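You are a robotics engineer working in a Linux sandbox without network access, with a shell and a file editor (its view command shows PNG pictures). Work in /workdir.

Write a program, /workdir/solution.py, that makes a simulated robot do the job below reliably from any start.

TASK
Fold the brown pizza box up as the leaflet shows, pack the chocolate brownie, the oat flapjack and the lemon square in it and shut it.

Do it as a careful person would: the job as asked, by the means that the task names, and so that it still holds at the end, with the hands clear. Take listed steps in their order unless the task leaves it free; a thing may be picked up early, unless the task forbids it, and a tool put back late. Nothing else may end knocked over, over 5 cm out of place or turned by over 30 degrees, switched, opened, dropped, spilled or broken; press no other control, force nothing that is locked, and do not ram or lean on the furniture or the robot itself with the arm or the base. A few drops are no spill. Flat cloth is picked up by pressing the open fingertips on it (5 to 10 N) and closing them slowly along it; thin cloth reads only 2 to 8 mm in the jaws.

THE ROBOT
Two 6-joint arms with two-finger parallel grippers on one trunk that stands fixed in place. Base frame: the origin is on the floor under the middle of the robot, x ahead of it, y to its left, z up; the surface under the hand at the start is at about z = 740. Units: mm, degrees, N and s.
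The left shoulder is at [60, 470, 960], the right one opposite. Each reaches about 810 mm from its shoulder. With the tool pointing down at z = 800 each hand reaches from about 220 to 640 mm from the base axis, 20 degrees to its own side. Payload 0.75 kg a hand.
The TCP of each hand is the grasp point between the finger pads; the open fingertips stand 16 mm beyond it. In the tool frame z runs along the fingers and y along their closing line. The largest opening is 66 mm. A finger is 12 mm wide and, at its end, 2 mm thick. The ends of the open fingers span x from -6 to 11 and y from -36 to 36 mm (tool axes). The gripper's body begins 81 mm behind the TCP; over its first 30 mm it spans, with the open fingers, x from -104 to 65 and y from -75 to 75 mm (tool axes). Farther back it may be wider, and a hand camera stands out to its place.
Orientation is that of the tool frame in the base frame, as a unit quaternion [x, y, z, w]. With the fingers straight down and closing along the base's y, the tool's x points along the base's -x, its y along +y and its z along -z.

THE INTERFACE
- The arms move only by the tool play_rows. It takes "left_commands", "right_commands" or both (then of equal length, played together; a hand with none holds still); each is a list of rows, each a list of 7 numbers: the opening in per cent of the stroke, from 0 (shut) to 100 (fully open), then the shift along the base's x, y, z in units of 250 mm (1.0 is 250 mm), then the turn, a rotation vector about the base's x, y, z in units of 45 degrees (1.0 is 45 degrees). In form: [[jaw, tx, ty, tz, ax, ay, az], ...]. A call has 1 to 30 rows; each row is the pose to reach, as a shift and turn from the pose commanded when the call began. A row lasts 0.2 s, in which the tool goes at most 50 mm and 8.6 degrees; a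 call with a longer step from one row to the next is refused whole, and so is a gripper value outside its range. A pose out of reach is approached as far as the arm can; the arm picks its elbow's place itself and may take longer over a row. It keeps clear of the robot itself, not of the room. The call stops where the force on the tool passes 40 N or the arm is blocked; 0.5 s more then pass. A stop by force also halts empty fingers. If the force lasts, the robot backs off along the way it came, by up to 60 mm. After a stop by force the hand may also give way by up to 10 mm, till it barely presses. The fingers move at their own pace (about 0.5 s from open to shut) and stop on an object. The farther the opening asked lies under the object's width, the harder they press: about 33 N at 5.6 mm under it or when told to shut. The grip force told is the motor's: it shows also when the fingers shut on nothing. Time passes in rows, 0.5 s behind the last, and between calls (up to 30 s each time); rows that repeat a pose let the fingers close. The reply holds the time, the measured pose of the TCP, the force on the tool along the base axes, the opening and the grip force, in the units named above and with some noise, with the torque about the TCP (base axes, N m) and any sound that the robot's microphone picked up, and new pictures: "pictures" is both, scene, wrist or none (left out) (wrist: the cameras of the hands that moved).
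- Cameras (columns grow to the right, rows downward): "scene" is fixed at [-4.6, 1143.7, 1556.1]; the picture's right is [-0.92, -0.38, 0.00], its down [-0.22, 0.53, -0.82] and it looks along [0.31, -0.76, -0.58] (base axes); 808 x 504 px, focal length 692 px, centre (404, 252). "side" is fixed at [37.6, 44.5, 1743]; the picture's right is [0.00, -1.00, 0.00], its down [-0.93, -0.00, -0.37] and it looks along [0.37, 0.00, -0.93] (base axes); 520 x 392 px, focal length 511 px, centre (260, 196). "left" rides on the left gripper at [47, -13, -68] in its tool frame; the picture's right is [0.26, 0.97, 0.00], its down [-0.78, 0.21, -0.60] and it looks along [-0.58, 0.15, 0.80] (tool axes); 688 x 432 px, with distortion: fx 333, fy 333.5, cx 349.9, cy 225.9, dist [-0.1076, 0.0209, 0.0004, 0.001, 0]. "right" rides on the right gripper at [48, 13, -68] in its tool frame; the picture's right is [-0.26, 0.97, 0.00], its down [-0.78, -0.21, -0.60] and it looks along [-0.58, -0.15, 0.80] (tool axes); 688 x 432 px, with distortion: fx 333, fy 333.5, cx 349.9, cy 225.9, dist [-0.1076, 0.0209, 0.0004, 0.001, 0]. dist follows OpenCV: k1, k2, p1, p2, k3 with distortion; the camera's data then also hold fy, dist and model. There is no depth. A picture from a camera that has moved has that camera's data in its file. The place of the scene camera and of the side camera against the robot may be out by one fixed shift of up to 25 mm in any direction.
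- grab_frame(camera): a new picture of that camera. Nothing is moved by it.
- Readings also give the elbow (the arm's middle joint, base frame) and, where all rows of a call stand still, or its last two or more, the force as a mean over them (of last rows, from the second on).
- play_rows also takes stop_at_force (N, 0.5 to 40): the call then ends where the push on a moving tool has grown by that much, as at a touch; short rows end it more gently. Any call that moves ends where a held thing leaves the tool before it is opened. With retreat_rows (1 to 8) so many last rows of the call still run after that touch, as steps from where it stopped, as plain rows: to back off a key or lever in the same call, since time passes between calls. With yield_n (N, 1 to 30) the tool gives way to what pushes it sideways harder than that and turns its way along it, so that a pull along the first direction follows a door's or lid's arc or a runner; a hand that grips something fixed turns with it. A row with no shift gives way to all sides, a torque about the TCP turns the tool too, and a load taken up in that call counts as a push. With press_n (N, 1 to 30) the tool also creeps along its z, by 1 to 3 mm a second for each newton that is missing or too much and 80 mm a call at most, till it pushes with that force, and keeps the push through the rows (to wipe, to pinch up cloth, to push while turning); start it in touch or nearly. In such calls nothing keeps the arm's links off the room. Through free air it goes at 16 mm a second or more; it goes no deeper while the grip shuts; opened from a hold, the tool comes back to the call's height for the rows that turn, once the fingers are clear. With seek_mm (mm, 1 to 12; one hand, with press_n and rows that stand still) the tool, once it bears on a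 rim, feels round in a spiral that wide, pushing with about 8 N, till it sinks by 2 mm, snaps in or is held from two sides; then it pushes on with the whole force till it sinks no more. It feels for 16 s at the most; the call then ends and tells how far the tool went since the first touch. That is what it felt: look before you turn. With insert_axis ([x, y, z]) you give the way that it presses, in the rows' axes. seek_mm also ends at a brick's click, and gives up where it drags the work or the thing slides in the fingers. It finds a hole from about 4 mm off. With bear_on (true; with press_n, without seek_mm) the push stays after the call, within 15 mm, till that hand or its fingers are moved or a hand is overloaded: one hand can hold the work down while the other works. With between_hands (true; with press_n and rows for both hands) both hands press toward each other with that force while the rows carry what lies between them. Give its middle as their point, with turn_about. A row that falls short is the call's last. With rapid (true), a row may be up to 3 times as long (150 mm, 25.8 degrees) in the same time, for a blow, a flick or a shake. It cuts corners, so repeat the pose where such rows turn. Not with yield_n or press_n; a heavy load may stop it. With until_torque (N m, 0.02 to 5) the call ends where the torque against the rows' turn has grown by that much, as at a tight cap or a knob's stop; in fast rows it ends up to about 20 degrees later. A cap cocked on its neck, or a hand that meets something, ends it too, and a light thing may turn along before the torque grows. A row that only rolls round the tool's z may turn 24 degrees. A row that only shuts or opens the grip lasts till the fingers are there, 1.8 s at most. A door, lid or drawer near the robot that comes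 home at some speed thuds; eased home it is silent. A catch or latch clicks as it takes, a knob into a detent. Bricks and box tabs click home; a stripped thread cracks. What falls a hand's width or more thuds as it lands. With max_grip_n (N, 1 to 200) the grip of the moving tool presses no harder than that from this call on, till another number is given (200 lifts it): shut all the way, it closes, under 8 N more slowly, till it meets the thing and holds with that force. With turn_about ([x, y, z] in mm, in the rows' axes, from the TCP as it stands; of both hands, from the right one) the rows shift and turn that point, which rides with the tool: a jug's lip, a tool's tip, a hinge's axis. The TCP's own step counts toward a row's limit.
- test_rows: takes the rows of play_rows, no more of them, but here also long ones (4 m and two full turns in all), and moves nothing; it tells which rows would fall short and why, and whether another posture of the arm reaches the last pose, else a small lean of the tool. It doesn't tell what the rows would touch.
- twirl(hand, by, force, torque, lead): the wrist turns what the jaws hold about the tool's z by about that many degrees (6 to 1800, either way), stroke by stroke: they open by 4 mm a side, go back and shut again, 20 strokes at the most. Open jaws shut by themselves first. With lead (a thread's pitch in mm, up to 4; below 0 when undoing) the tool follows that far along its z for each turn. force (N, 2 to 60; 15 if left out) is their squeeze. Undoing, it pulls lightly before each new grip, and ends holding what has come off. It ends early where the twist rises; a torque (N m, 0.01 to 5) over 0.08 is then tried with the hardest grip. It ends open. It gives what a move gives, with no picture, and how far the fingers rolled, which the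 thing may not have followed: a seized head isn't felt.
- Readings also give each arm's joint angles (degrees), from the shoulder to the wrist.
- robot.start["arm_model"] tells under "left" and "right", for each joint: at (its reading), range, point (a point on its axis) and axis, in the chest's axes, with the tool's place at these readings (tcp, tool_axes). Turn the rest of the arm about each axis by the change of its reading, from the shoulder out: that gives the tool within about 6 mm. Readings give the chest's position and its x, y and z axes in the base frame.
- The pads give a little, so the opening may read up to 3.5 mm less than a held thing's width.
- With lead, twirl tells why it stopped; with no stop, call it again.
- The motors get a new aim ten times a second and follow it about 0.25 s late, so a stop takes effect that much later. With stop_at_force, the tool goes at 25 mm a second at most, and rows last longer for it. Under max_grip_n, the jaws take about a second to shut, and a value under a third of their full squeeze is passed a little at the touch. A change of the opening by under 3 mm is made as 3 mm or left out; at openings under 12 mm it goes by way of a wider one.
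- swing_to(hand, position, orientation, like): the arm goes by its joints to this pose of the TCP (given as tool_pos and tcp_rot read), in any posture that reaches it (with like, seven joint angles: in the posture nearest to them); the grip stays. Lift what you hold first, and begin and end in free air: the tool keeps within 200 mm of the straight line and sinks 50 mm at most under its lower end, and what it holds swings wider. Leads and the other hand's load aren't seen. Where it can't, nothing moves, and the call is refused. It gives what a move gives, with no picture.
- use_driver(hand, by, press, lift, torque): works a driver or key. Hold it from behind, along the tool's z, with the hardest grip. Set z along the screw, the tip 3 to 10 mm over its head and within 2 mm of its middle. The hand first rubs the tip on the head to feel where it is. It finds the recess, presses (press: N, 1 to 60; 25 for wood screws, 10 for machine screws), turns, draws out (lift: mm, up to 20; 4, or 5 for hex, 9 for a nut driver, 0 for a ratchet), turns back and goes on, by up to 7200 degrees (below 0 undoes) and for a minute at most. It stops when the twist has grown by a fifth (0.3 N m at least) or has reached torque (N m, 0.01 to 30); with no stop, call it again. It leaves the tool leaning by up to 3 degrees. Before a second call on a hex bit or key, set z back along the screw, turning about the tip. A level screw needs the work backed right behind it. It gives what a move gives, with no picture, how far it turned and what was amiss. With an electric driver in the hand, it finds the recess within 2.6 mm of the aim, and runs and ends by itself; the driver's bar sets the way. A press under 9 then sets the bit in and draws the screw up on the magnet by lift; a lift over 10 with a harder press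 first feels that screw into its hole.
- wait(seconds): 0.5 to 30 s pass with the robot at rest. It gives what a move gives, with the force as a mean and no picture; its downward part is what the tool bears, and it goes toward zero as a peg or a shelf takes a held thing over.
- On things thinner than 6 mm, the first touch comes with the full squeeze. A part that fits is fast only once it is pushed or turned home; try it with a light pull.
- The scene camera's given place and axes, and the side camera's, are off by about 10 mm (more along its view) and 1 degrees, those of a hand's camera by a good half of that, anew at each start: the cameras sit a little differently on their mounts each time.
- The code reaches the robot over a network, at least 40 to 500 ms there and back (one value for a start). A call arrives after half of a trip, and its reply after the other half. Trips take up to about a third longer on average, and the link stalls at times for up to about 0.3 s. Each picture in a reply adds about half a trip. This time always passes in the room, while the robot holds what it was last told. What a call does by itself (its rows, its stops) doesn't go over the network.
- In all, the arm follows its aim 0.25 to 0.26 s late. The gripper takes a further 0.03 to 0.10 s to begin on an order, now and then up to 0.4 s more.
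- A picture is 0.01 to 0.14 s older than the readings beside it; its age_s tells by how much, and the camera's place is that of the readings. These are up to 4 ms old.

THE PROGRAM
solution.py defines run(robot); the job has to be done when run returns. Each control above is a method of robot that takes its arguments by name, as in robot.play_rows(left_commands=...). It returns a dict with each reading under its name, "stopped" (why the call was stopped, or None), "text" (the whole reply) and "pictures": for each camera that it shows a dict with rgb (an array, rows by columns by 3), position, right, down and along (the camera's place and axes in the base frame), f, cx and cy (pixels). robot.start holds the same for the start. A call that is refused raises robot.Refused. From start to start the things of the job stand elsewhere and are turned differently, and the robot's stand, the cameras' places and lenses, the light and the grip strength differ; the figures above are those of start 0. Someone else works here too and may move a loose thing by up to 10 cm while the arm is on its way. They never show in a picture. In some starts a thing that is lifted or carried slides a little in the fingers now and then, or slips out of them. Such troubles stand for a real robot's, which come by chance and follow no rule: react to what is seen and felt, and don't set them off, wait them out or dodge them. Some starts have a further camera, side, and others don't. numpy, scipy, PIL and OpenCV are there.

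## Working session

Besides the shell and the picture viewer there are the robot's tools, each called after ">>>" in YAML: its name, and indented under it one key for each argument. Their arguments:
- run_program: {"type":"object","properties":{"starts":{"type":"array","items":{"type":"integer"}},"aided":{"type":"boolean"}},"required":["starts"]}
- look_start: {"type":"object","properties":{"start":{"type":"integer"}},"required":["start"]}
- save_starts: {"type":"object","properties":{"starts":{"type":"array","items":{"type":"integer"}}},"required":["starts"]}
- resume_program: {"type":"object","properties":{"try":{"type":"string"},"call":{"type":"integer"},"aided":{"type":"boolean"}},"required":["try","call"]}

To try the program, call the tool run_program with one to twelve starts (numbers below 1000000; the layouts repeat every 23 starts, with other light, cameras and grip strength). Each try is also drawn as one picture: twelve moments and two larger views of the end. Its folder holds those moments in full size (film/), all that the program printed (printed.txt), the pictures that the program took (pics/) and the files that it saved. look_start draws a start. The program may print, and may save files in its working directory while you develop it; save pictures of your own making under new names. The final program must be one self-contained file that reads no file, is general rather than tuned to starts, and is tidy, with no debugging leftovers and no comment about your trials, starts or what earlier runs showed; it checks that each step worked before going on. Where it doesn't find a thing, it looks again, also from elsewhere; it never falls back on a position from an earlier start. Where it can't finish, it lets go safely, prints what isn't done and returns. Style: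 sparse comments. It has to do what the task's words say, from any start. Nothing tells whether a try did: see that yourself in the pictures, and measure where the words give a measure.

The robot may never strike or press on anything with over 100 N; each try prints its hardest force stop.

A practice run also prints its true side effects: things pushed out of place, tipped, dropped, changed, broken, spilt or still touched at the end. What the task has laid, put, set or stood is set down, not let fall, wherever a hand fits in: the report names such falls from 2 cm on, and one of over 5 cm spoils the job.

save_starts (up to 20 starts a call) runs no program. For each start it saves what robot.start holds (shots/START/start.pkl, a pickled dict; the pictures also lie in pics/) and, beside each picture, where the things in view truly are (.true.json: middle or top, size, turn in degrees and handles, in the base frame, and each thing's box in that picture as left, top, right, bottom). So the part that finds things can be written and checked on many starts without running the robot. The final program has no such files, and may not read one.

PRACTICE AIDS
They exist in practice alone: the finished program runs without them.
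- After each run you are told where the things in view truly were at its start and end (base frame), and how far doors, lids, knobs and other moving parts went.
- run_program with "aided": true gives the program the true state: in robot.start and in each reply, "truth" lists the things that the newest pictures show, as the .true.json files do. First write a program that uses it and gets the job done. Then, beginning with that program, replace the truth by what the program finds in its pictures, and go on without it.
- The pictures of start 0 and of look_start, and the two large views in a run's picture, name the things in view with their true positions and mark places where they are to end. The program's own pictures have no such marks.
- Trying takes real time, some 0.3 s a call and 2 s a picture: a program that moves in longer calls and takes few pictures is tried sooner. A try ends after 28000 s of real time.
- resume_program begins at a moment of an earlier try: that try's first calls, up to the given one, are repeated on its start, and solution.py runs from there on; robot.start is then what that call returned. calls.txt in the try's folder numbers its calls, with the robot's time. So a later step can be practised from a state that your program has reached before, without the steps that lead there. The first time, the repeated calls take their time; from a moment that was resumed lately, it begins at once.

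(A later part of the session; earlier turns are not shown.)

```bash
cd /workdir && cat src/act.py src/cake.py
```

```text
TIP = vec(3.5, 0, 16)


def tip(jaw, side, back=0.0):
    return vec(3.5, side * (jaw / 2 + back), 16)


def cos(a):
    return np.cos(np.radians(a))


def sin(a):
    return np.sin(np.radians(a))


def either(arm, Q, *points):
    """Of the two ways round, the one that leaves the joints more room with the fingertips at these points."""
    return max((Q, Q @ turn(Z, 180)), key=lambda R: arm.ease([(p - R @ TIP, R) for p in points]))


def hold(arm, p, R, press=18, jaw=0):
    arm.go(p + 70 * Z - 20 * R[:, 2], R, point=TIP, jaw=jaw)
    arm.move((p + 10 * Z, None), point=TIP, speed=20)
    arm.move((p, None), (p, None, -press * Z), point=TIP, speed=5)


def unhold(arm, height=110):
    p = arm.at(TIP)
    arm.move((p, None), (p + 15 * Z, None), point=TIP, speed=5)
    arm.move((p + height * Z, None), point=TIP)


def sink(arm, p, point):
    """Presses harder and harder till this point of the tool is down at p."""
    for press in range(0, 15, 2):
        arm.move((p, None, -press * Z), point=point, speed=3, rest=1)
        if arm.at(point)[2] < p[2] + 1:
            break


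class Crease:
    """A hand at work on a panel whose parent lies flat: the inner fingertip stands on the parent, the outer one moves the panel."""

    def __init__(self, arm, box, name):
        self.arm, self.box, self.name, self.panel = arm, box, name, PANELS[name]
        self.length = max((PANELS[list(PANELS)[i]].corners - self.panel.hinge).dot(self.panel.out).max() for i in carried(name)[:2])
        ranked = []
        for self.along in (10, 30, -10) if 'wing' in name else (0, 20, -20):
            for self.lean in (0, -8, 8):
                for self.side in (1, -1):
                    room = self.ease()
                    ranked.append((min(room, 24) - abs(self.lean) / 2 - 50 * (room < 0), room, self.along, self.lean, self.side))
            if max(ranked)[0] >= 20:
                break
        _, self.room, self.along, self.lean, self.side = max(ranked)

    def ease(self):
        poses = [(self.spot(d) - self.tilt(a) @ self.heel(w), self.tilt(a)) for d, a, w in ((12, -3, 66), (12, 20, 60), (12, 31, 40), (0, 44, 3), (42, 38, 22))]
        return self.arm.ease(poses)

    def suits(self, box):
        self.box = box
        return self.ease() > 0

    @property
    def inward(self):
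        return -self.box.R @ self.panel.out

    def spot(self, d):
        out = self.panel.out
        return self.box(*(self.panel.hinge + self.along * abs(np.cross(out, Z)) - out * (d + 2) + CARD / 2 * Z))

    def tilt(self, a):
        return turn(np.cross(Z, self.inward), a) @ turn(self.inward, self.lean) @ frame(-Z, self.side * self.inward)

    def heel(self, jaw):
        """The inner fingertip's lowest corner."""
        return tip(jaw, self.side, 2) - 5.6 * np.sign(round(self.tilt(0)[2, 0], 2)) * X

    def foot(self):
        return vec(*self.arm.at(self.heel(self.arm.width()))[:2], TABLE + CARD)

    def firm(self):
        """Friction in the joints takes from a press when the arm draws in, and adds to it when it reaches out."""
        return 17 - 3 * np.tanh(4 * self.inward @ unit(self.spot(0) - self.arm.points[1]))

    def hover(self):
        self.arm.go(self.spot(12) + 115 * Z, self.tilt(0), point=self.heel(66), jaw=66)

    def touch(self, p):
        """Presses the inner fingertip down on p; returns what has to be added to a press for it to come true."""
        self.arm.move((p, None), (p, None, -12 * Z), point=self.heel(66), speed=5)
        return 0.8 * np.clip(20 - self.arm.force()[2], -8, 6)

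    def land(self, d):
        """Sets the inner fingertip on the card, d from the crease, and the outer one on the table; returns tilt and added press."""
        arm, heel, p, a = self.arm, self.heel(66), self.spot(d), -CARD / 1.15
        arm.move((p + 10 * Z, self.tilt(a)), point=heel, speed=18, jaw=66)
        extra = self.touch(p)
        gap = arm.at(heel)[2] - arm.at(heel * (1, -1, 1))[2] - CARD
        if abs(gap) > 0.25:
            a += np.clip(gap, -3, 3) / 1.2
            arm.move((p, self.tilt(a)), point=heel, push=-(12 + extra) * Z)
        return a, extra

    def rock(self, p, path, **options):
        """With the inner fingertip staying on p, goes through (tilt, jaw, press)."""
        return self.arm.move(*[(p - self.tilt(a) @ self.heel(w), self.tilt(a), -f * Z, w) for a, w, f in path], **options)

    def roll(self, tilts, press, creep=0):
        """Rocks over the inner fingertip while the jaws keep their grip; creep is how far that fingertip slides meanwhile."""
        p, w = self.foot(), self.arm.width()
        self.arm.move(*[(p - creep * a / 40 * self.inward - self.tilt(a) @ self.heel(w - 5 * (a / 40) ** 2), self.tilt(a)) for a in tilts], push=-press * Z)

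    def stroke(self, grip, rate, most):
        """Pinches the panel's edge and takes it up some way; True once the jaws have shut it upright."""
        arm, angle = self.arm, self.box.angle[self.name]
        a, extra = self.land(min(18, 60.5 - self.length * cos(angle)))
        press = extra + (self.firm() if angle < 12 else 14)
        if angle < 4:
            arm.move((arm.aim()[0] + 4 * self.inward, None), push=-(12 + extra) * Z, jaw=0, max_grip_n=8, rest=2)
            a, press = a + 1.2, press + 3
            self.roll([a], 12 + extra)
            arm.move((arm.aim()[0], None), push=-press * Z)
        else:
            arm.move((arm.aim()[0] + 4 * self.inward, None), push=-press * Z, jaw=0, max_grip_n=10.5, rest=2)
        arm.grip(0, rows=4 if angle > 26 else 1, max_grip_n=grip)
        if arm.width() < 30 and angle > 10:
            return True
        if arm.width() > 30:
            self.roll(np.arange(a + rate, most, rate), press, 5 * (angle > 16))
            a = most - 2
        w, p = arm.width(), self.foot()
        self.rock(p, [(a * (1 - t), w + (66 - w) * t, press * min(0.5, 1 - t)) for t in (0.2, 0.4, 0.6, 0.8, 1)], jaw=w)
        arm.move((p + 10 * Z, None), (p + 55 * Z, None), (self.spot(12) + 115 * Z, None), point=self.heel(66), speed=20)
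        return False

    def bend(self, tilt):
        """Clamps the upright panel and lays it over."""
        arm, p = self.arm, self.foot()
        arm.move((p, self.tilt(0)), point=self.heel(3), push=-7 * Z, max_grip_n=200, rest=1)
        arm.move((p, self.tilt(tilt)), point=self.heel(3), rate=4, push=-7 * Z)
        arm.move((p, self.tilt(0)), point=self.heel(3), rate=5, push=-4 * Z)
        arm.move((p - 12 * self.inward + 6 * Z, None, ORIGIN, 50), point=TIP, speed=12)
        self.leave()

    def sweep(self, jaw, dwell, d=42):
        """With the inner fingertip standing d from the crease, the outer one takes the raised panel over toward it."""
        arm, p = self.arm, self.spot(d)
        arm.move((self.spot(12) + 45 * Z, self.tilt(4)), (self.spot(12) + 10 * Z, None), point=self.heel(66), speed=18, jaw=66, max_grip_n=200)
        arm.move((p + 10 * Z, None), point=self.heel(66), speed=15)
        press = self.firm() + self.touch(p)
        path = [(t, min(66, d * cos(t) + self.length * cos(a - t) + 2), press) for a in (68, 76, 84, 92) for t in [a - 55]]
        path += [(38, w, press) for w in np.linspace(path[-1][1], 22, 12)]
        path += [(38 - 10 * t, 22 + (jaw - 22) * t, press) for t in (0.25, 0.5, 0.75, 1) if jaw < 22]
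        self.rock(p, path, rest=1)
        arm.rig.wait(dwell)
        self.rock(p, [(38, w, f) for w, f in zip(np.linspace(22, 66, 8), np.linspace(press, 4, 8))] + [(10, 66, 0)])
        self.leave()

    def leave(self):
        self.arm.move((self.arm.aim()[0] + 108 * Z, self.tilt(0)), speed=20)


def withdraw(arm):
    """Takes the hand up out of whatever it was at."""
    p, R = arm.pose()
    if p[2] < TABLE + 200:
        jaw = max(arm.jaw, arm.width() + 12) if arm.width() > 1.5 else arm.jaw
        for lift in (ORIGIN, 20 * (Z - R[:, 2]), 20 * (Z - R[:, 2]) + max(0, TABLE + 160 - p[2]) * Z):
            with suppress(Trouble):
                arm.move((p + lift, R), speed=12, jaw=min(jaw, 66), rest=1)
    arm.park()


def ear_pose(box, name, angle, side, wall=92):
    sx, sy = np.sign(PANELS[name].hinge[:2])
    R = frame(-Z, box.bent({PANELS[name].parent: 90, name: angle}).frames()[name][0] @ Z * side)
    p = box.bent({PANELS[name].parent: wall, name: angle}).on(name, vec(sx * 119, sy * 124, CARD / 2))
    return vec(*p[:2], TABLE + 30) - R @ TIP, R


def ear_way(arm, box, name):
    """The room that the joints have in folding an ear, and the way round that gives it."""
    return max((arm.ease([ear_pose(box, name, angle, side) for angle in (0, 50, 100, 156)]), side) for side in (1, -1))


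def fold_ear(arm, box, name, dwell):
    """Twists an ear in with the jaws; a push would bend the side wall instead."""
    start, side = box.angle[name], ear_way(arm, box, name)[1]
    p, R = ear_pose(box, name, start, side, box.angle[PANELS[name].parent])
    arm.go(p + 60 * Z, R, jaw=36)
    arm.move((p, R), speed=15)
    arm.move((*ear_pose(box, name, start, side), ORIGIN, 0), speed=4, max_grip_n=200, rest=2)
    arm.move(*[ear_pose(box, name, angle, side) for angle in np.linspace(start, 156, 24)[1:]], rest=1)
    arm.rig.wait(dwell)
    p, R = ear_pose(box, name, 90, side, 86)
    arm.move(*[ear_pose(box, name, angle, side) for angle in np.linspace(150, 96, 9)], (p, R), (p, R, ORIGIN, 26), (p, R), (p + 60 * Z, R), speed=15)


def pinch_way(arm, box, x):
    p = box(x, -85, 17)
    R = either(arm, box.R @ frame(-Z, Y), p, p + 75 * Z)
    return arm.ease([(p + h * Z - R @ TIP, R) for h in (-14, 75)]), p, R


def pinch_wall(arm, box, x, grip):
    """Squeezes the doubled front wall and strokes it downward, which draws the tabs into their slots."""
    _, p, R = pinch_way(arm, box, x)
    arm.go(p + 75 * Z, R, point=TIP, jaw=34)
    arm.move((p, None), point=TIP, speed=12)
    arm.grip(0, rows=5, max_grip_n=grip)
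    arm.move((p - 4 * Z, None, -16 * Z), point=TIP, speed=2, rest=1)
    arm.move((p - 14 * Z, None, -18 * Z), point=TIP, speed=2, rest=2)
    arm.move((p - 10 * Z, None, -4 * Z), (p - 10 * Z, None, ORIGIN, 34), (p + 75 * Z, None), point=TIP, speed=15)


def front_pose(box, u, z, lean, jaw=0, push=0, press=0, side=0):
    """The hand at the front wall, with its lower fingertip u inside the wall's crease."""
    R = box.R @ turn(X, lean) @ turn(Y, -side) @ frame(-Z, Y)
    return box(0, u - 89, z) - R @ tip(jaw, -1), R, box.R @ vec(0, push, -press), jaw


def under_front(box, angle, force=0.0, reach=40):
    """The fingertips under the inner wall, reach mm from the wall top's crease, with the front wall at this angle."""
    shape = box.bent({'front': angle})
    _, y, z = box.local(shape.on('inner', vec(0, -137 - reach, 0)))
    _, push, lift = force * box.R.T @ shape.frames()['inner'][0] @ Z
    return front_pose(box, y + 89, max(z, 4), 48, 0, push, -lift)


def raising(box):
    """Poses that wedge the fingertips under the inner wall's lifted edge and push the front wall upright."""
    _, y, z = box.local(box.bent({'front': 0}).on('inner', vec(0, -190.8, 0)))
    way = [front_pose(box, y + 89 + u, h, 48, 0, push) for u, h, push in ((-30, 60, 0), (-12, 4, 0), (0.55 * z, 4, 1))]
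    return way + [under_front(box, angle, 3, max(40, 46 - angle / 5)) for angle in range(4, 101, 8)]


def top_pose(box, side, front, lean, back=0.0):
    """The fingertips on both faces of the wall top, at its crease with the front wall."""
    R = box.R @ turn(X, lean) @ frame(-Z, side * Y)
    return box.bent({'front': front}).on('front', vec(0, -136.5, CARD / 2)) - R @ (TIP + back * Z), R


def top_way(arm, box):
    return max((arm.ease([top_pose(box, side, 55, lean, back) for lean, back in ((14, 80), (14, 0), (-15, 0), (-43, 0))]), side) for side in (1, -1))


def fold_top(arm, box, dwell):
    """Creases the wall top; the jaws cover the crease next to it, which would give way first."""
    start, side = box.angle['front'], top_way(arm, box)[1]
    arm.go(*top_pose(box, side, start, 14, 80), jaw=36)
    arm.move(top_pose(box, side, start, 14), speed=15)
    arm.move((*top_pose(box, side, start, 14), ORIGIN, 0), speed=4, max_grip_n=200, rest=3)
    arm.move(*[(*top_pose(box, side, start + (38 - start) * t, 14 - 57 * t), -7 * min(1, 2 * t) * Z) for t in np.linspace(0, 1, 14)], rest=1)
    arm.rig.wait(dwell)
    arm.move(*[top_pose(box, side, 46, lean) for lean in np.linspace(-38, -6, 6)])
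    arm.move((*top_pose(box, side, 46, -6), ORIGIN, 36), rest=2)
    arm.move(top_pose(box, side, 46, -6, 80), speed=15)


# The lower finger bears the front wall while the upper one takes the inner wall over: share of the sideways lean, u, z, lean, jaw, push, press.
ROLL = [(0, -66, 28, 45, 44, 0, 0), (0, -36, 24, 45, 44, 1, 0), (0, -23, 33, 45, 44, 3, -1), (0, -14, 37, 45, 44, 3, -1), (0, -10, 38, 45, 44, 2, 0),
        (0, -10, 38, 30, 43, 1, 3), (0.4, -10, 38, 16, 40, 0, 6), (0.8, -9, 36, 5, 37, 0, 8), (1, -5, 28, 0, 31, 0, 6), (1, -2.5, 21, -1, 20, 0, 4),
        (1, -2, 19, -1, 14, 0, 2), (1, -5, 10, -1, 23, 0, 0), (1, 3.5, 9, -1, 0, 0, 0), (1, 3.5, 5, -1, 0, 0, 14), (1, -12, 8, -1, 32, 0, 0)]


def rolling(box, side):
    return [front_pose(box, *row, side=side * share) for share, *row in ROLL]


def wing_pose(box, angle, along, side, rise=0.0):
    """The hand on the left wing, with the back wall and the lid in line at this angle."""
    R, t = box.bent({'back': angle, 'lid': 0}).frames()['lid']
    Q = R @ turn(Y, 7) @ turn(X, -47) @ frame(-Z, side * X)
    return R @ vec(-78.5, along, 14) + t + rise * Z - Q @ TIP, Q


def wing_way(arm, box):
    return max((min(arm.ease([wing_pose(box, angle, along, side) for angle in (0, 25, 50, 76)]), 10), along, side) for along in (245, 205) for side in (1, -1))


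def lift_lid(arm, box):
    """Creases the back wall by the lid's wing; a push from below would bend the lid's own crease."""
    way, start = wing_way(arm, box)[1:], box.angle['back']
    arm.go(*wing_pose(box, start, *way, 70), jaw=28)
    arm.move(wing_pose(box, start, *way), speed=15)
    arm.grip(0, rows=4, max_grip_n=15)
    arm.move(*[wing_pose(box, angle, *way) for angle in np.linspace(start, 76, 16)], rest=1)
    arm.rig.wait(20)
    arm.move(*[wing_pose(box, angle, *way) for angle in np.linspace(76, 30, 10)])
    arm.grip(28, rows=3)
    p, R = arm.aim()
    arm.move((p - 60 * R[:, 2], R), speed=15)


def lid_pose(box, angle, side, gap=0.0):
    """Where shut fingers stand to bear the lid from behind at this angle from the table."""
    lean = np.interp(angle, (100, 180), (42, 15))
    R = box.R @ turn(X, -lean) @ frame(-Z, side * X)
    shape, up, away = box.bent({'back': min(angle, 90), 'lid': max(angle - 90, 0)}), -R[:, 2], box.R @ vec(0, cos(lean), -sin(lean))
    if angle < 90 - lean:
        p = shape.on('lid', vec(0, 306.5, 0)) - 25 * up + (6 + gap) * away
    else:
        p = shape.on('lid', vec(0, np.interp(angle, (48, 80, 100, 150), (281.5, 215, 215, 298)), -gap - 6 * abs(sin(angle + lean))))
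    return p - R @ TIP, R


def lid_way(arm, box):
    return max((arm.ease([lid_pose(box, angle, side) for angle in (40, 60, 90, 120, 152)]), side) for side in (1, -1))


def push_lid(arm, box, end):
    """Gets behind the lid and takes it up to this angle from the table; returns the way round that the hand is."""
    side, start = lid_way(arm, box)[1], box.angle['back'] + box.angle['lid']
    p, R = lid_pose(box, start, side, 25)
    arm.go(p - 50 * R[:, 2] + 90 * Z, R, jaw=0)
    arm.move((p - 50 * R[:, 2], R), (p, R), speed=20, max_grip_n=200)
    arm.move(*[lid_pose(box, angle, side) for angle in np.arange(start, start + 12, 1.5)], speed=6)
    arm.move(*[lid_pose(box, angle, side) for angle in np.linspace(start + 12, end, int(end - start) // 4)], rest=1)
    return side


def flap_spot(box, lid, flap, gap=0.0):
    return box.bent({'back': 90, 'lid': lid, 'flap': flap}).on('flap', vec(0, 334, -gap))


def tucking(box, lean=44):
    return box.R @ turn(X, lean) @ frame(-Z, Y)


def backstop(box):
    return box(0, 93.5, 1), box.R @ turn(X, -17) @ frame(-Z, Y)


CAKES = {'chocolate brownie': (46, 46, 20), 'oat flapjack': (70, 34, 19), 'lemon square': (56, 40, 19)}
BOARD = 8.0
GENTLE = 2.5


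class Cake:
    def __init__(self, name, p, yaw):
        self.name, self.p, self.yaw, self.size = name, p, yaw, vec(*CAKES[name])

    def corners(self):
        return self.p + np.array(list(product((-0.5, 0.5), (-0.5, 0.5), (0, 1)))) * self.size @ turn(Z, self.yaw).T

    def hue(self, view):
        return view.redness - 0.25 * view.light if 'brownie' in self.name else view.tint - view.redness

    def rim(self, eye, *gaps):
        """Points so many mm outside of the outline that the cake has from the eye, level with its top."""
        P, top = self.corners(), self.p[2] + self.size[2]
        P = eye + (P - eye) * (eye[2] - top) / (eye[2] - P[:, 2:])
        a = P[cv2.convexHull(np.float32(P[:, :2]), returnPoints=False)[:, 0]]
        rim = np.array([(p + t * (q - p), unit(np.cross(q - p, Z))) for p, q in zip(a, np.roll(a, -1, 0))
                        if np.linalg.norm(q - p) > 25 for t in np.linspace(0.1, 0.9, 12)])
        return np.array([rim[:, 0] + gap * rim[:, 1] for gap in gaps])

    def contrast(self, view, gap):
        hue, opened = view.sample(self.rim(view.p, -gap, -gap / 2, gap / 2, gap), self.hue(view), view.open)
        return (hue[:2] - hue[2:]).mean(0) * (opened.min(0) > 0.99)

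    def refined(self, view):
        def moved(x):
            return Cake(self.name, self.p + (*x[:2], 0), self.yaw + 2 * x[2])

        x = np.zeros(3)
        for gap in (5, 2):
            x = minimize(lambda x: -np.tanh(3 * moved(x).contrast(view, gap)).mean(), x, method='Nelder-Mead',
                         options={'initial_simplex': np.r_[[x], x + gap / 2 * np.eye(3)], 'xatol': 0.1}).x
        return moved(x)

    def likeness(self, view):
        """The share of the outline along which the picture shows this cake's colour ending."""
        contrast = self.contrast(view, 3)
        redness, tint = map(np.median, view.sample(self.rim(view.p, -9), view.redness, view.tint))
        return np.mean(contrast > max(0.05, 0.3 * np.median(contrast))) * (tint > BROWN) * ((redness > 0.44 * tint) == ('brownie' in self.name))

    def settled(self, view, box):
        """The cake put on what it is seen to lie on: the box's floor, the board or the table."""
        tint, clear = view.sample(Grid(self.p, 200, 8).points, view.tint, view.clear)
        around, seen = view.sample(self.rim(view.p, 6, 9), view.tint, view.open)
        board = np.median(around[seen > 0.99]) > np.percentile(tint[clear > 0.99], 15) + 0.1
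        z = TABLE + (CARD if abs(box.local(self.p)[:2]).max() < 85 else BOARD * board)
        ray = self.p + self.size[2] / 2 * Z - view.p
        return Cake(self.name, self.p + ray * (z - self.p[2]) / ray[2], self.yaw).refined(view)

    def inside(self, box):
        """Whether the cake lies on the box's floor, clear of where the lid's wings and flap come down."""
        x, y, _ = box.local(self.corners()).T
        return abs(x).max() < 76.5 and -73 < y.min() and y.max() < 86


def spot(view, name, centre, half, box):
    """The cake, if the view shows it within half mm of the centre; else None."""
    top = TABLE + BOARD + CAKES[name][2]
    grid, patch = Grid(centre, half + 60, 3, top), Grid(centre, 60, 3, top)
    hue, seen = view.sample(grid.points, Cake(name, centre, 0).hue(view), view.open)
    seen *= (box.cast(view.p, grid.points.reshape(-1, 3)).min(0) > 1).reshape(seen.shape)
    scores = []
    for yaw in range(0, 180, 15):
        body = patch.cover([Cake(name, vec(*centre[:2], TABLE + BOARD), yaw).corners()], view.p)
        (n, a, aa), (m, b, bb) = ([cv2.filter2D(seen * hue ** k, -1, np.float32(part / part.sum()), borderType=cv2.BORDER_CONSTANT) for k in range(3)]
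                                  for part in (body, cv2.dilate(body, np.ones((7, 7))) - body))
        a, aa, b, bb = a / (n + 1e-3), aa / (n + 1e-3), b / (m + 1e-3), bb / (m + 1e-3)
        scores.append((a - b) / np.sqrt(abs(aa - a * a) + abs(bb - b * b) + 0.004) * (n > 0.9) * (m > 0.6))
    scores, found = np.array(scores), []
    for _ in range(3):
        k, j, i = np.unravel_index(scores.argmax(), scores.shape)
        if scores[k, j, i] > 0.8:
            found.append(Cake(name, vec(*grid.points[j, i, :2], TABLE + BOARD), 15.0 * k).refined(view).settled(view, box))
        scores[:, max(j - 12, 0):j + 12, max(i - 12, 0):i + 12] = 0
    best = max(found, key=lambda cake: cake.likeness(view), default=None)
    return best if best and best.likeness(view) > (0.68 if 'brownie' in name else 0.8) else None


PAD = vec(3.5, 0, 8)
HOVER = vec(14, 0, -105)
Grasp = namedtuple('Grasp', 'cost arm width heading lean aside')


def grasp_pose(grasp, p, swing=0.0):
    """The tool at a cake whose underside is at p."""
    R = turn(Z, grasp.heading + swing) @ frame(-Z, Y) @ turn(Y, grasp.lean) @ turn(X, grasp.aside)
    rise = 4 + 6 * abs(sin(grasp.lean)) + 8 * cos(grasp.lean) + grasp.width / 2 * abs(sin(grasp.aside))
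    return p + rise * Z - R @ PAD, R


def holds(grasp):
    return abs(grasp.arm.width() - grasp.width + 3) < 7


def fits(box, cakes, p, R, jaw):
    """Whether the gripper stands clear of the box and the cakes."""
    body = [(x, y, -81) for x in range(-104, 66, 13) for y in range(-75, 76, 15)] + [(x, y, -55) for x in (30, 48, 65) for y in (-35, 0, 35)]
    fingers = [(x * (8.5 + 0.2 * h) + 2.5, y * (jaw / 2 + 2 + 0.33 * h), 16 - h) for x in (-1, 0, 1) for y in (-1, 1) for h in range(0, 90, 8)]
    points = p + np.array(body + fingers) @ R.T
    x, y, z = box.local(points).T
    walls = (abs(x) < 90) & (abs(y + 1.5) < 94) & ((abs(x) > 79.5) | (abs(y - 2) > 79.5))
    lid = (abs(x) < 90) & (y > 89) & (z < ((y - 89) * sin(box.angle['back']) + 44) / cos(min(box.angle['back'], 80)))
    touching = [(abs((points - cake.p) @ turn(Z, cake.yaw)) < cake.size * (0.5, 0.5, 1) + 2).all(1).any() for cake in cakes]
    return not (lid.any() or (walls & (z < 55)).any() or any(touching))


def grasps(arms, box, cake, others):
    """The ways in which a hand can take the cake, the most upright first."""
    found = []
    for arm, quarter, lean, aside in product(arms, range(4), range(-35, 36, 5), (0, -10, 10)):
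        width = cake.size[1 - quarter % 2]
        grasp = Grasp(abs(lean) + 3 * abs(aside) + 40 * (width > 50), arm, width, cake.yaw + 90 * quarter, lean, aside)
        p, R = grasp_pose(grasp, cake.p)
        if (width < 60 and arm.spans(p, R) and fits(box, others, p, R, min(66, width + 20))
                and arm.ease([(p, R), (p + 55 * Z, R), (p + R @ HOVER, R)]) > 3):
            found.append(grasp)
    return sorted(found, key=lambda grasp: grasp.cost)


def carriage(box, grasp, start, goal, swing):
    """Poses that take a cake from above its place to above the goal, low except over the box's wall."""
    way = [(start + t * (goal - start), t * swing) for t in np.linspace(0, 1, 13)]
    return [grasp_pose(grasp, vec(*p[:2], TABLE + np.interp(abs(box.local(p)[:2]).max(), (140, 175), (61, 36))), a) for p, a in way]


def delivery(box, others, cake, options, goal):
    """The best grasp, and the turn on the way, with which the cake can be set down at the goal."""
    for grasp in options:
        a, b = (p - grasp.arm.points[1] for p in (cake.p, goal))
        natural = np.degrees(np.arctan2(b[1], b[0]) - np.arctan2(a[1], a[0]))
        for swing in natural + np.array(sorted(range(-135, 136, 15), key=abs)):
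            p, R = grasp_pose(grasp, goal, swing)
            if (grasp.arm.spans(p + 58 * Z, R, 4) and fits(box, others, p, R, grasp.width + 12) and p[0] > 290
                    and grasp.arm.ease(carriage(box, grasp, cake.p, goal, swing)[::3] + [(p, R)]) > 3):
                return grasp, swing


def packing(arms, box, cakes, names, pull=ORIGIN):
    """Finds places in the box for the named cakes, each with room for any turn; returns the first one's, with its grasp and turn."""
    lying = [cake for cake in cakes.values() if cake.name not in names]
    radius = {name: np.hypot(*CAKES[name][:2]) / 2 for name in names}
    options = {name: grasps(arms, box, cakes[name], [cake for cake in cakes.values() if cake.name != name]) for name in names}

    @cache
    def gap(p):
        return min([99] + [np.linalg.norm(np.maximum(abs((box(*p, 0) - c.p) @ turn(Z, c.yaw)) - c.size / 2, 0)[:2]) for c in lying])

    @cache
    def plan(name, p):
        return delivery(box, lying, cakes[name], options[name], box(*p, CARD))

    ranked = []
    for places in product(*[list(product(np.linspace(r - 72, 72 - r, 5), np.linspace(r - 68, 77 - r, 5))) for r in radius.values()]):
        chosen = list(zip(names, places))
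        room = min([8] + [gap(p) - radius[name] for name, p in chosen]
                   + [np.hypot(p[0] - q[0], p[1] - q[1]) - radius[a] - radius[b] for (a, p), (b, q) in combinations(chosen, 2)])
        if room > 0 and all(plan(*choice) for choice in chosen):
            ranked.append((sum(plan(*choice)[0].cost for choice in chosen) - 3 * room - pull @ box(*places[0], 0), places[0]))
    if ranked:
        p = min(ranked)[1]
        return box(*p, CARD), *plan(names[0], p)
```

```bash
cd /workdir && head -c 29000 src/job.py
```

```text
class Job(Rig):
    def __init__(self, robot):
        super().__init__(robot)
        self.box = self.table = None
        self.unsure, self.cakes = {}, {}

    def fixed_views(self):
        pictures = [self.robot.grab_frame(camera=name)['pictures'][name] for name in self.robot.start['pictures'] if name not in ('left', 'right')]
        return [View(picture, *camera_pose(picture)) for picture in pictures]

    def survey(self):
        """Finds the blank, and learns from its outline where the arms truly are."""
        for arm in self.arms:
            arm.sync()
        for arm in self.arms:
            arm.park()
        for _ in range(3):
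            fixed = self.fixed_views()
            box, shots = search(Box(430, 190, 0), fixed, 260, 90), {}
            for arm in self.arms:
                shots[arm] = []
                for i, (toward, aside, roll) in enumerate(GLANCES):
                    target = box(0, (-110, 40, 230)[i % 3] if arm is self.left else -90, 0)
                    if arm is self.right:
                        toward, roll = toward + 10, 0.6 * roll
                    if arm.gaze(target, arm.facing(target, toward, aside, roll), (250, 300)[i % 2]):
                        shots[arm].append(arm.snap())
                arm.park()
            if self.settle(box, shots):
                self.table = Table(self.box, [arm.view(shot) for arm in shots for shot in shots[arm]])
                return
        raise Trouble('the blank is not seen well enough')

    def settle(self, box, shots):
        for arm in shots:
            arm.error = np.zeros(15)
        for rough in (True, False, True, False):
            sights = {arm: [(shot[0], *seen) for shot in shots[arm] for seen in [sight(box, arm.view(shot), rough)] if seen] for arm in shots}
            if not any(sights.values()):
                break
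            box, agreed = calibrate(box, sights)
            if not rough and agreed > 0.8 and all(len(sights[arm]) >= max(6, 0.7 * len(shots[arm])) for arm in shots):
                self.box = box
                return True
        return False

    def update(self, views, guess=None):
        """Brings the box up to date if these views show it; True once they also show the creases that were last worked on."""
        box = recognise(guess or self.box, views, self.unsure)
        if box:
            shown, found = tally(box, views)
            clear = [name for name in self.unsure for some in [carried(name)] if found[some].sum() > max(7, 0.6 * shown[some].sum())]
            self.box = box.bent({name: self.box.angle[name] for name in self.unsure if name not in clear})
            if len(clear) == len(self.unsure):
                self.unsure = {}
                return True
        return None if box is None else False

    def peek(self, arm):
        """Looks at the box from where the hand is, and from farther off if that doesn't do."""
        view = arm.view()
        if not self.update([view]):
            p, R = arm.aim()
            self.look(arm, view)
            arm.go(p, R)

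    def look(self, arm, *views):
        """Looks at the box from one side after another till it is made out."""
        placed = False
        for i, (toward, aside, roll) in enumerate(LOOKS):
            spots = [self.box.on(name, PANELS[name].hinge) for name in self.unsure] * 2 + [self.box(0, 30, 0)]
            target = vec(*np.mean(spots, 0)[:2], TABLE)
            if arm.gaze(target, arm.facing(target, toward, aside, roll), 290):
                views = *views[-2:], arm.view()
            if len(views) > 1:
                seen = self.update(views)
                if seen is None:
                    seen = self.update(views, search(self.box, views, 120, 30))
                if seen:
                    return
                placed |= seen is not None
            if i % 3 == 2 and not placed:
                self.box, views = search(self.box, self.fixed_views(), 160, 45), ()
        if not placed:
            raise Trouble('the box is not found')
        self.unsure = {}

    def persist(self, step, *args):
        """Does a step; after a mishap the hands draw back, look again and take it up from what is then seen."""
        for remaining in (2, 1, 0):
            try:
                return step(*args)
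            except Trouble as trouble:
                if not remaining:
                    raise
                print(f'{trouble}; trying again')
                self.retire()
                if self.box:
                    self.look(self.left)

    def retire(self):
        for arm in self.arms:
            with suppress(Trouble, self.robot.Refused):
                withdraw(arm)

    def station(self, wish, suits, yaws):
        """The place nearest to the wish that is clear of other things and suits the next step with some room to spare."""
        points, wish = self.box.footprint(), vec(*wish)
        places = [vec(x, y, yaw) for x in range(350, 560, 10) for y in range(-20, 400, 10) for yaw in yaws]
        places.sort(key=lambda place: np.linalg.norm((place - wish) * (1, 1, 4)))
        for (gap, spare), place in product(((15, 6), (8, 4), (0, 2)), places):
            box = self.box.moved(*place)
            if self.table.room(box, points) > gap and suits(box, spare):
                return box
        raise Trouble('there is no room for the box')

    def route(self, goal):
        """Places through which the box gets to the goal clear of other things."""
        points = self.box.footprint()
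        a, b = (vec(box.x, box.y, box.yaw) for box in (self.box, goal))

        def cost(via):
            way = np.r_[np.linspace(a, via, 9)[1:], np.linspace(via, b, 9)[1:]]
            return sum(max(0, 8 - self.table.room(goal.moved(*p), points)) for p in way) + 0.02 * np.abs(via - (a + b) / 2).sum()

        via = min((a + (b - a) * (0.5, 0.5, t) + (x, y, 0) for t in (0.5, 0, 1) for x in range(-60, 61, 20) for y in range(-60, 61, 20)), key=cost)
        return [goal.moved(*via), goal]

    def drag(self, goal):
        """Draws the flat blank along with the fingertips; it can't be turned that way."""
        arm, box = self.left, self.box
        spot = max((vec(x, y, CARD) for y in (60, 140) for x in (0, 45)), key=lambda p: min(box(*p)[0] - self.table.edge, 70) - 0.1 * p[0] - 0.01 * p[1])
        hold(arm, box(*spot), either(arm, box.R @ frame(-Z, Y), box(*spot), goal(*spot)), 12, jaw=66)
        for place in self.route(goal):
            arm.move((place(*spot), None), point=TIP, speed=8, push=4.5 * unit(place(*spot) - arm.aim(TIP)[0]) - 12 * Z)
        unhold(arm)
        self.box = goal
        self.look(arm)

    def slide(self, goal):
        """Moves the box by one of its side walls."""
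        arm, box = self.left, self.box
        side = -1 if box.angle['left side'] > 45 else 1
        way = [box] + self.route(goal)
        spot, outside = vec(84 * side, 0, 14), vec(93 * side, 0, 14)
        Q = max((turn(axis, lean) @ frame(-Z, s * X) for axis, lean in ((X, 0), (X, -10), (X, -20)) for s in (1, -1)),
                key=lambda Q: min(8, arm.ease([(b(*spot) - b.R @ Q @ TIP, b.R @ Q) for b in way])) - Q[2, 2])
        arm.go(box(*outside) + 76 * Z, box.R @ Q, point=TIP, jaw=44)
        arm.move((box(*outside), None), point=TIP, speed=15)
        arm.move((box(*spot), None, ORIGIN, 0), point=TIP, speed=3, max_grip_n=20, rest=2)
        arm.move(*[(b(*spot), b.R @ Q) for b in way[1:]], point=TIP, speed=15, rate=3, rest=1)
        arm.move((goal(*outside), None, ORIGIN, 40), point=TIP, speed=3)
        arm.move((goal(*outside) + 100 * Z, None), point=TIP, speed=20)
        self.box = goal
        self.look(arm)

    def place(self, wish, suits, near=30):
        """Has the box stand where the next step can be done."""
        goal = self.station(wish, suits, (0, -10, 10, -20, 20))
        for _ in range(4):
            box = self.box
            if np.hypot(box.x - goal.x, box.y - goal.y) < near and abs(box.yaw - goal.yaw) < near / 4 and suits(box, 0):
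                return
            self.slide(box.moved(goal.x, goal.y, goal.yaw))
        raise Trouble('the box cannot be moved')

    def foldable(self, box, name, spare, drift=0):
        """Whether the left hand can work on this panel, also after its strokes have shifted the box by drift."""
        shifted = box.moved(*box(*(-drift * PANELS[name].out))[:2], box.yaw)
        for box in (box, shifted)[:2 if drift else 1]:
            if box.x < max(self.table.edge + 70, 372) + spare:
                return False
            crease = Crease(self.left, box, name)
            outer = crease.spot(-crease.length - 12)
            if (crease.room < 3 + spare / 2 or outer[0] < self.table.edge + 8 + spare
                    or crease.spot(-20)[0] < 278 + spare or self.table.room(box, box.local(outer)[None]) < 12 + spare):
                return False
        return True

    def fold(self, name, enough, tilt, jaw=None, wish=None):
        """Raises a panel and creases it till it stays at enough degrees."""
        crease, tries, late, sweeps = None, 0, 0, 0
        for _ in range(18):
            angle = self.box.angle[name]
            if angle >= enough - 1.5 * max(sweeps - 2, 0):
                return
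            movable = max(self.box.angle['left side'], self.box.angle['right side']) > 45
            if movable and not self.foldable(self.box, name, -3):
                self.place(wish, lambda box, spare: self.foldable(box, name, spare, 25))
                crease = None
            if not crease or not crease.suits(self.box):
                crease = Crease(self.left, self.box, name)
                crease.hover()
                self.peek(self.left)
            crease.box = self.box
            if angle > 50 and jaw:
                self.unsure = {name: (50, 110)}
                crease.sweep(max(jaw - 2 * sweeps, 14), 30)
                sweeps += 1
            else:
                grip, rate = CATCHES[tries % len(CATCHES)] if angle < 4 else (10.5 if angle < 16 else 18, 3.5)
                tries, late = tries + (angle < 4), late + (angle >= 22)
                self.unsure = {name: (0, 84)}
                if crease.stroke(grip, rate, 40 if jaw or angle < 10 else 30 if angle < 22 else min(13 + 5 * late, 40)):
                    crease.bend(tilt)
            self.peek(self.left)
        raise Trouble(f'the {name} does not come up')

    def first_side(self):
        """The side wall to begin with; the flat blank is dragged till there is one within reach."""
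        for _ in range(4):
            for name in SIDES:
                if self.foldable(self.box, name, 0, 20):
                    return name
            wish = self.box.x - 40, self.box.y + 70, 0
            self.drag(self.station(wish, lambda box, spare: self.foldable(box, SIDES[0], 2 * spare, 20), [self.box.yaw]))
        raise Trouble('the blank cannot be moved')

    def sides(self):
        first = max(SIDES, key=self.box.angle.get)
        if self.box.angle[first] < 15:
            first = self.first_side()
        for name in sorted(SIDES, key=lambda name: name != first):
            wish = 400 if name == SIDES[0] else 430, 235, 0
            if name != first:
                self.place(wish, lambda box, spare: self.foldable(box, name, spare, 25), near=60)
            self.fold(name, 82, 44, 20, wish)
            self.box = self.box.bent({name.replace('side', end + ' ear'): -4 for end in ('front', 'back')})

    def front_anchor(self, box, x):
        return box(x, -165, CARD), box.R @ turn(X, 35) @ frame(-Z, Y)

    def ears(self):
        def suits(box, spare):
            anchors = [(p - R @ TIP + h * Z, R) for x in (-50, 50) for p, R in [self.front_anchor(box, x)] for h in (0, 70)]
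            return (self.at_front(box, spare) and self.right.ease(anchors) > 0
                    and all(ear_way(self.left, box, name)[0] > spare / 2 for name in EARS))

        for attempt in range(4):
            todo = [name for name in EARS if self.box.angle[name] < (78 if 'front' in name else 84)]
            if not todo:
                return
            self.place((400, 225, -5), suits, near=40)
            for x in (50, -50):
                names = [name for name in todo if (name == 'right front ear') == (x < 0)]
                if names:
                    hold(self.right, *self.front_anchor(self.box, x))
                    for name in names:
                        self.unsure[name] = -6, 111
                        fold_ear(self.left, self.box, name, 5 + 8 * attempt)
                        self.box = self.box.bent({name: 88})
                    unhold(self.right, 60)
            withdraw(self.right)
            self.look(self.left)
        raise Trouble('the ears do not stay in')

    def base_anchor(self, box, y=25):
        return box(0, y, CARD), box.R @ turn(X, -27) @ frame(-Z, Y)

    def anchorable(self, box, spare, front):
        """Whether the left hand can hold the base down here, with the table clear that far in front."""
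        p, R = self.base_anchor(box)
        return (box.x > max(self.table.edge + 65, 372) + spare and self.table.room(box, np.array([(0, -front, 0)])) > spare
                and self.left.ease([(p - R @ TIP, R)]) > 0)

    def at_front(self, box, spare):
        """Whether the hands can raise the front wall here."""
        way = raising(box)
        return self.anchorable(box, spare, 205) and self.right.ease(way[:-1:2] + way[-1:]) > 2 + spare / 2

    def front_wall(self):
        for _ in range(4):
            if self.box.angle['front'] > 43:
                return
            if self.box.angle['front'] < 8:
                self.fold('inner', 17, 10, wish=(400, 225, 0))
            self.place((400, 205, 0), self.at_front, near=60)
            box, arm, way = self.box, self.right, raising(self.box)
            hold(self.left, *self.base_anchor(box, -10), 20)
            self.unsure = {'front': (0, 90)}
            arm.go(*way[0][:2], jaw=0)
            arm.move(way[1], speed=12, max_grip_n=200)
            for k in range(2, len(way), 3):
                arm.move(*way[k:k + 3], speed=5, rest=1)
            self.wait(20)
            arm.move(*[under_front(box, angle) for angle in (85, 70, 55, 40)], front_pose(box, -120, 70, 48), speed=10)
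            arm.park()
            unhold(self.left)
            self.look(self.left)
        raise Trouble('the front wall does not come up')

    def wall_top(self):
        for _ in range(3):
            if self.box.angle['top'] > 35:
                return
            self.place((400, 205, 0), lambda box, spare: top_way(self.left, box)[0] > spare / 2, near=150)
            self.unsure = {'front': (20, 80), 'top': (0, 90), 'inner': (0, 60)}
            fold_top(self.left, self.box, 25)
            self.box = self.box.bent({'front': 46, 'top': 50, 'inner': 10})
            self.look(self.left)
        raise Trouble('the wall top does not fold')

    def roll_lean(self, box, spare):
        """The least sideways lean with which the right hand can roll the front wall."""
        return next((side for side in (0, 10, 20, 30) if self.right.ease(rolling(box, side)[::2]) > spare / 2), None)

    def double_wall(self):
        for _ in range(4):
            if self.box.angle['front'] < 76:
                self.roll()
            if self.box.angle['front'] >= 76 and self.latch():
                return
        raise Trouble('the front wall does not lock')

    def roll(self):
        self.place((400, 130, 10), lambda box, spare: self.anchorable(box, spare, 125) and self.roll_lean(box, spare) is not None, near=60)
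        box, arm = self.box, self.right
        hold(self.left, *self.base_anchor(box), 20)
        way, self.unsure = rolling(box, self.roll_lean(box, 0)), {'front': (30, 93), 'top': (36, 99), 'inner': (0, 120)}
        arm.go(*front_pose(box, -100, 80, 45, 44)[:2], jaw=44)
        arm.move(way[0], speed=15, max_grip_n=200)
        for pose in way[1:]:
            arm.move(pose, speed=4, rate=3, rest=1)
            if arm.force()[2] > 20 and arm.at(TIP)[2] > TABLE + 32:
                break
        arm.move((arm.pose()[0] + 70 * Z, None), speed=15)
        arm.park()
        unhold(self.left)
        self.box = box.bent({'front': 90, 'top': 75, 'inner': 100})
        self.look(self.left)

    def latch(self):
        self.place((400, 150, 0), lambda box, spare: min(pinch_way(self.left, box, x)[0] for x in (46, -46)) > spare / 2, near=150)
        for x, grip in ((0, 14), (0, 200), (46, 20), (-46, 20)):
            pinch_wall(self.left, self.box, x, grip)
            p = self.box(x, -84, 53)
            hold(self.left, p, either(self.left, self.box.R @ frame(-Z, X), p, p + 70 * Z), 24)
            self.wait(3)
            unhold(self.left, 70)
            if self.clicks >= 2:
                break
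        self.box, self.unsure = self.box.bent({'front': 90, 'top': 90, 'inner': 90}), {'front': (30, 93)}
        self.look(self.left)
        return self.clicks >= 2 and self.box.angle['front'] > 84

    def lid_edges(self):
        for name in WINGS:
            self.fold(name, 88, 44, 16, (self.box.x, 150, 0))
        self.fold('flap', 40, 6, wish=(self.box.x, 150, 0))

    def top_anchor(self, box):
        p = box(0, -83, 54)
        return p, either(self.right, box.R @ turn(X, 38) @ frame(-Z, X), p, p + 70 * Z)

    def at_lid(self, box, spare):
        """Whether the hands can raise and shut the lid here."""
        (p, R), (q, S) = self.top_anchor(box), backstop(box)
        tuck = [(flap_spot(box, 62, 104) - tucking(box) @ tip(32, -1), tucking(box)), (box(0, -56, 51) - tucking(box, 18) @ tip(54, 1), tucking(box, 18))]
        return (box.x > max(self.table.edge + 90, 350) + spare and min(self.right.ease([(p - R @ TIP, R)]), self.right.ease(tuck)) > spare / 2
                and min(lid_way(self.left, box)[0], wing_way(self.left, box)[0]) > spare / 2 and self.left.ease([(q - S @ TIP, S)]) > 0)

    def back_wall(self):
        for _ in range(4):
            if self.box.angle['back'] > 34:
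                return
            self.place((400, 110, 0), self.at_lid, near=80)
            box, arm = self.box, self.left
            hold(self.right, *self.top_anchor(box))
            self.unsure = {'back': (0, 75), 'lid': (-6, 30)}
            if box.angle['back'] < 16:
                lift_lid(arm, box)
                self.box = box.bent({'back': 25})
            else:
                side = push_lid(arm, box, 100)
                self.wait(25)
                p, R = lid_pose(box, 40, side, 25)
                arm.move(*[lid_pose(box, angle, side) for angle in np.linspace(95, 42, 10)], (p, R), (p - 50 * R[:, 2], R), (p - 50 * R[:, 2] + 100 * Z, R))
                self.box = box.bent({'back': 41})
            unhold(self.right)
            self.right.park()
            self.look(arm)
        raise Trouble('the back wall does not come up')

    def find(self, *names):
        """Looks for cakes where they last were, then all over the table; a find has to show from a second side too."""
        missing = list(names)
        known = [self.cakes[name].p for name in names if name in self.cakes]
        for attempt, place in enumerate(known * 2 + [*HAUNTS, self.box(0, 0, 0)] * 2):
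            arm = self.left if place[1] > min(self.box.y - 90, 0) else self.right
            arm.other().park()
            if not arm.gaze(place, arm.facing(place, 10, 0, (0, 40, -40)[attempt % 3]), 270):
                continue
            view = arm.view()
            for cake in filter(None, [spot(view, name, place, 170, self.box) for name in missing]):
                for aside, roll in ((15, 30), (-15, -30), (0, 70)):
                    seen = arm.gaze(cake.p, arm.facing(cake.p, 5, aside, roll), 230) and spot(arm.view(), cake.name, cake.p, 12, self.box)
                    if seen and np.linalg.norm(seen.p[:2] - cake.p[:2]) < 10:
                        self.cakes[cake.name] = seen
                        missing.remove(cake.name)
                        break
            if not missing:
                return
        raise Trouble(f'the {missing[0]} is not found')

    def carry(self, cake, goal, grasp, swing):
        """Takes a cake to the goal, unless it turns out to lie elsewhere than planned for."""
        arm, jaw = grasp.arm, min(66, grasp.width + 20)
        arm.other().park()
        p, R = grasp_pose(grasp, cake.p)
        arm.go(p + R @ HOVER, R, jaw=66)
        arm.move((p + R @ HOVER, R), rest=1)
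        seen = spot(arm.view(), cake.name, cake.p, 12, self.box)
        twist = seen and (seen.yaw - cake.yaw + 45) % 90 - 45
        if not seen or np.linalg.norm(seen.p[:2] - cake.p[:2]) > 8 or abs(twist) > 8:
            return
        grasp, swing = grasp._replace(heading=grasp.heading + twist), swing - twist
        p, R = grasp_pose(grasp, seen.p)
        arm.move((p - 30 * R[:, 2], R), speed=20, jaw=jaw, rest=1)
        arm.move((p, R), speed=6, rest=1)
        arm.grip(0, rows=9, max_grip_n=GENTLE)
        way, arm.laden = carriage(self.box, grasp, seen.p, goal, swing), True
        try:
            for poses, speed in ((way[:1], 12), (way[1:], 22), ([grasp_pose(grasp, goal + 12 * Z, swing)], 14), ([grasp_pose(grasp, goal, swing)], 4)):
                if not holds(grasp):
                    raise Trouble(f'the {cake.name} is not in the hand')
                arm.move(*poses, speed=speed, rate=5, rest=1)
        except Trouble:
            if holds(grasp):
                arm.sync()
                arm.move(*way[np.argmin([np.linalg.norm(pose[0] - arm.aim()[0]) for pose in way])::-1], (p, R), speed=8, rate=4, rest=1)
            raise
        finally:
            arm.laden = False
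        self.cakes[cake.name] = Cake(cake.name, goal, seen.yaw + swing)
        arm.grip(grasp.width + 12, rows=4)
        p, R = arm.aim()
        arm.move((p + 30 * Z, R), speed=10)
        arm.move((p + 55 * Z - 50 * R[:, 2], R), speed=20)

    def pack(self):
        """Where the right hand can't reach far enough into the box, a cake is set down near by and then moved on."""
        self.find(*CAKES)
        self.place((350, 0, 0), lambda box, spare: box.x > max(self.table.edge + 80, 354) + spare, near=25)
        names, far = list(CAKES), 3 * unit(self.box(0, 0, 0) - self.right.points[1])
        for i, name in enumerate(names):
            for _ in range(7):
                self.find(name)
                cake, later = self.cakes[name], [n for n in names[i + 1:] if not self.cakes[n].inside(self.box)]
                if cake.inside(self.box) and (not later or packing(self.arms, self.box, self.cakes, later)):
                    break
                plan = packing(self.arms, self.box, self.cakes, [name] + later) or packing(self.arms, self.box, self.cakes, [name], far)
                if cake.inside(self.box) and (not plan or np.linalg.norm(plan[0] - cake.p) < 15):
                    break
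                if not plan:
                    raise Trouble(f'the {name} is out of reach')
                self.carry(cake, *plan)
                self.right.park()
                self.look(self.left)
            else:
                raise Trouble(f'the {name} does not get into the box')

    def shut(self):
        for _ in range(4):
            angle = self.box.angle['back'] + self.box.angle['lid']
            if angle > 174:
                return
            if angle > 162:
                self.press_lid()
            else:
                self.tuck_lid()
        raise Trouble('the lid does not stay shut')

    def press_lid(self):
        arm, p = self.left, self.box(0, -60, 52)
        self.unsure = {'back': (20, 90), 'lid': (0, 96)}
        arm.go(p + 90 * Z, either(arm, self.box.R @ frame(-Z, X), p, p + 90 * Z), point=TIP, jaw=0)
        arm.move((p + 45 * Z, None), point=TIP, speed=15)
        sink(arm, p, TIP)
        self.wait(30)
        unhold(arm)
        self.box = self.box.bent({'back': 88, 'lid': 90})
        self.look(arm)

    def tuck_lid(self):
        self.place((400, 110, 0), self.at_lid, near=150)
        box, left, right = self.box, self.left, self.right
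        hold(right, *self.top_anchor(box))
        self.unsure = {'back': (20, 90), 'lid': (0, 96)}
        push_lid(left, box, 148)
        p, R = right.pose()
        right.move((p, R), (p - 15 * R[:, 2], R), speed=5)
        right.move((box(0, -135, 95), R), point=TIP)
        low, high, flap = tip(32, -1), tip(32, 1), box.angle['flap']
        right.go(flap_spot(box, 58, flap, 45) - 30 * box.R @ Y, tucking(box), point=low, jaw=32)
        right.move((flap_spot(box, 58, flap, 12), None), point=low, speed=15)
        right.move((flap_spot(box, 58, flap), None), (flap_spot(box, 62, flap + 4), None, -2 * Z), point=low, speed=5, rest=1)
        p, R = backstop(box)
        left.move((left.aim(TIP)[0] + 50 * Z, None), point=TIP, speed=15)
        left.go(box(0, 125, 150), either(left, R, p, p + 150 * Z), point=TIP)
        left.move((box(0, 110, 12), None), point=TIP, speed=20)
        left.move((p + 4 * Z, None), (p, None), (p, None, -20 * Z), point=TIP, speed=5, rest=1)
        force, back = 0.0, box.R @ Y
        for lid, angle in [(62, a) for a in np.linspace(flap + 14, 103, 5)] + [(62, 103)] * 2 + [(lid, 103) for lid in (66, 70, 74, 76, 78)]:
            goal = flap_spot(box, lid, angle)
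            right.move((goal, None), point=low, push=(force + 4 * (angle - flap) / (103 - flap)) * back - 2 * Z, speed=5, rest=1)
            force = np.clip(force + 0.25 * (goal - right.at(low)) @ back, -2, 9)
        p = right.at(high)
        for lean, jaw in ((30, 32), (22, 40), (18, 54)):
            right.move((p - tucking(box, lean) @ tip(jaw, 1), tucking(box, lean), -2 * Z, jaw), speed=4, rate=3, rest=1)
        p = box(0, -56, 54)
        sink(right, p, tip(54, 1))
        self.wait(25)
        right.move((p, None), (p + 15 * Z, None), point=tip(54, 1), speed=5)
        right.move((p + 110 * Z, None), point=tip(54, 1))
        left.move((left.at(TIP), None), (box(0, 110, 10), None), (box(0, 125, 130), None), point=TIP, speed=12)
        right.park()
        self.box = box.bent({'back': 88, 'lid': 90, 'flap': 90})
        self.look(left)


SIDES = 'left side', 'right side'
WINGS = 'left wing', 'right wing'
EARS = 'left front ear', 'left back ear', 'right back ear', 'right front ear'
CATCHES = [(14, 4), (14, 6), (10.5, 4), (17, 5)]
HAUNTS = [vec(x, y, TABLE) for x, y in ((480, -170), (420, -280), (420, -60), (580, -100), (580, -270), (520, 60), (400, -420))]
LOOKS = [(5, 0, 20), (15, 0, 70), (5, 0, -40), (20, 20, 20), (15, -20, -70), (-10, 0, 0), (25, 0, -10), (0, 20, 85), (0, -20, 40)]
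GLANCES = [(0, 0, 0), (25, 0, 0), (-15, 0, 20), (0, 30, 10), (25, 25, 60), (0, 0, 85), (-15, 20, 80), (25, -10, 85),
           (0, -30, 50), (0, -30, -10), (25, -25, -60), (0, 0, -85), (-15, -20, -80), (25, 10, -85), (0, 30, -50)]


def run(robot):
    job = Job(robot)
    steps = {'finding the blank': job.survey, 'the side walls': job.sides, 'the ears': job.ears, 'the front wall': job.front_wall,
             'the wall top': job.wall_top, 'the inner wall and its tabs': job.double_wall, "the lid's wings and flap": job.lid_edges,
             'the back wall': job.back_wall, 'packing the cakes': job.pack, 'shutting the lid': job.shut}
    for i, step in enumerate(steps.values()):
        try:
            job.persist(step)
        except (Trouble, robot.Refused) as trouble:
            print(f'Stopped: {trouble}. Not done: {", ".join(list(steps)[i:])}.')
            job.retire()
            return
    print('The box is folded, packed and shut.')
```

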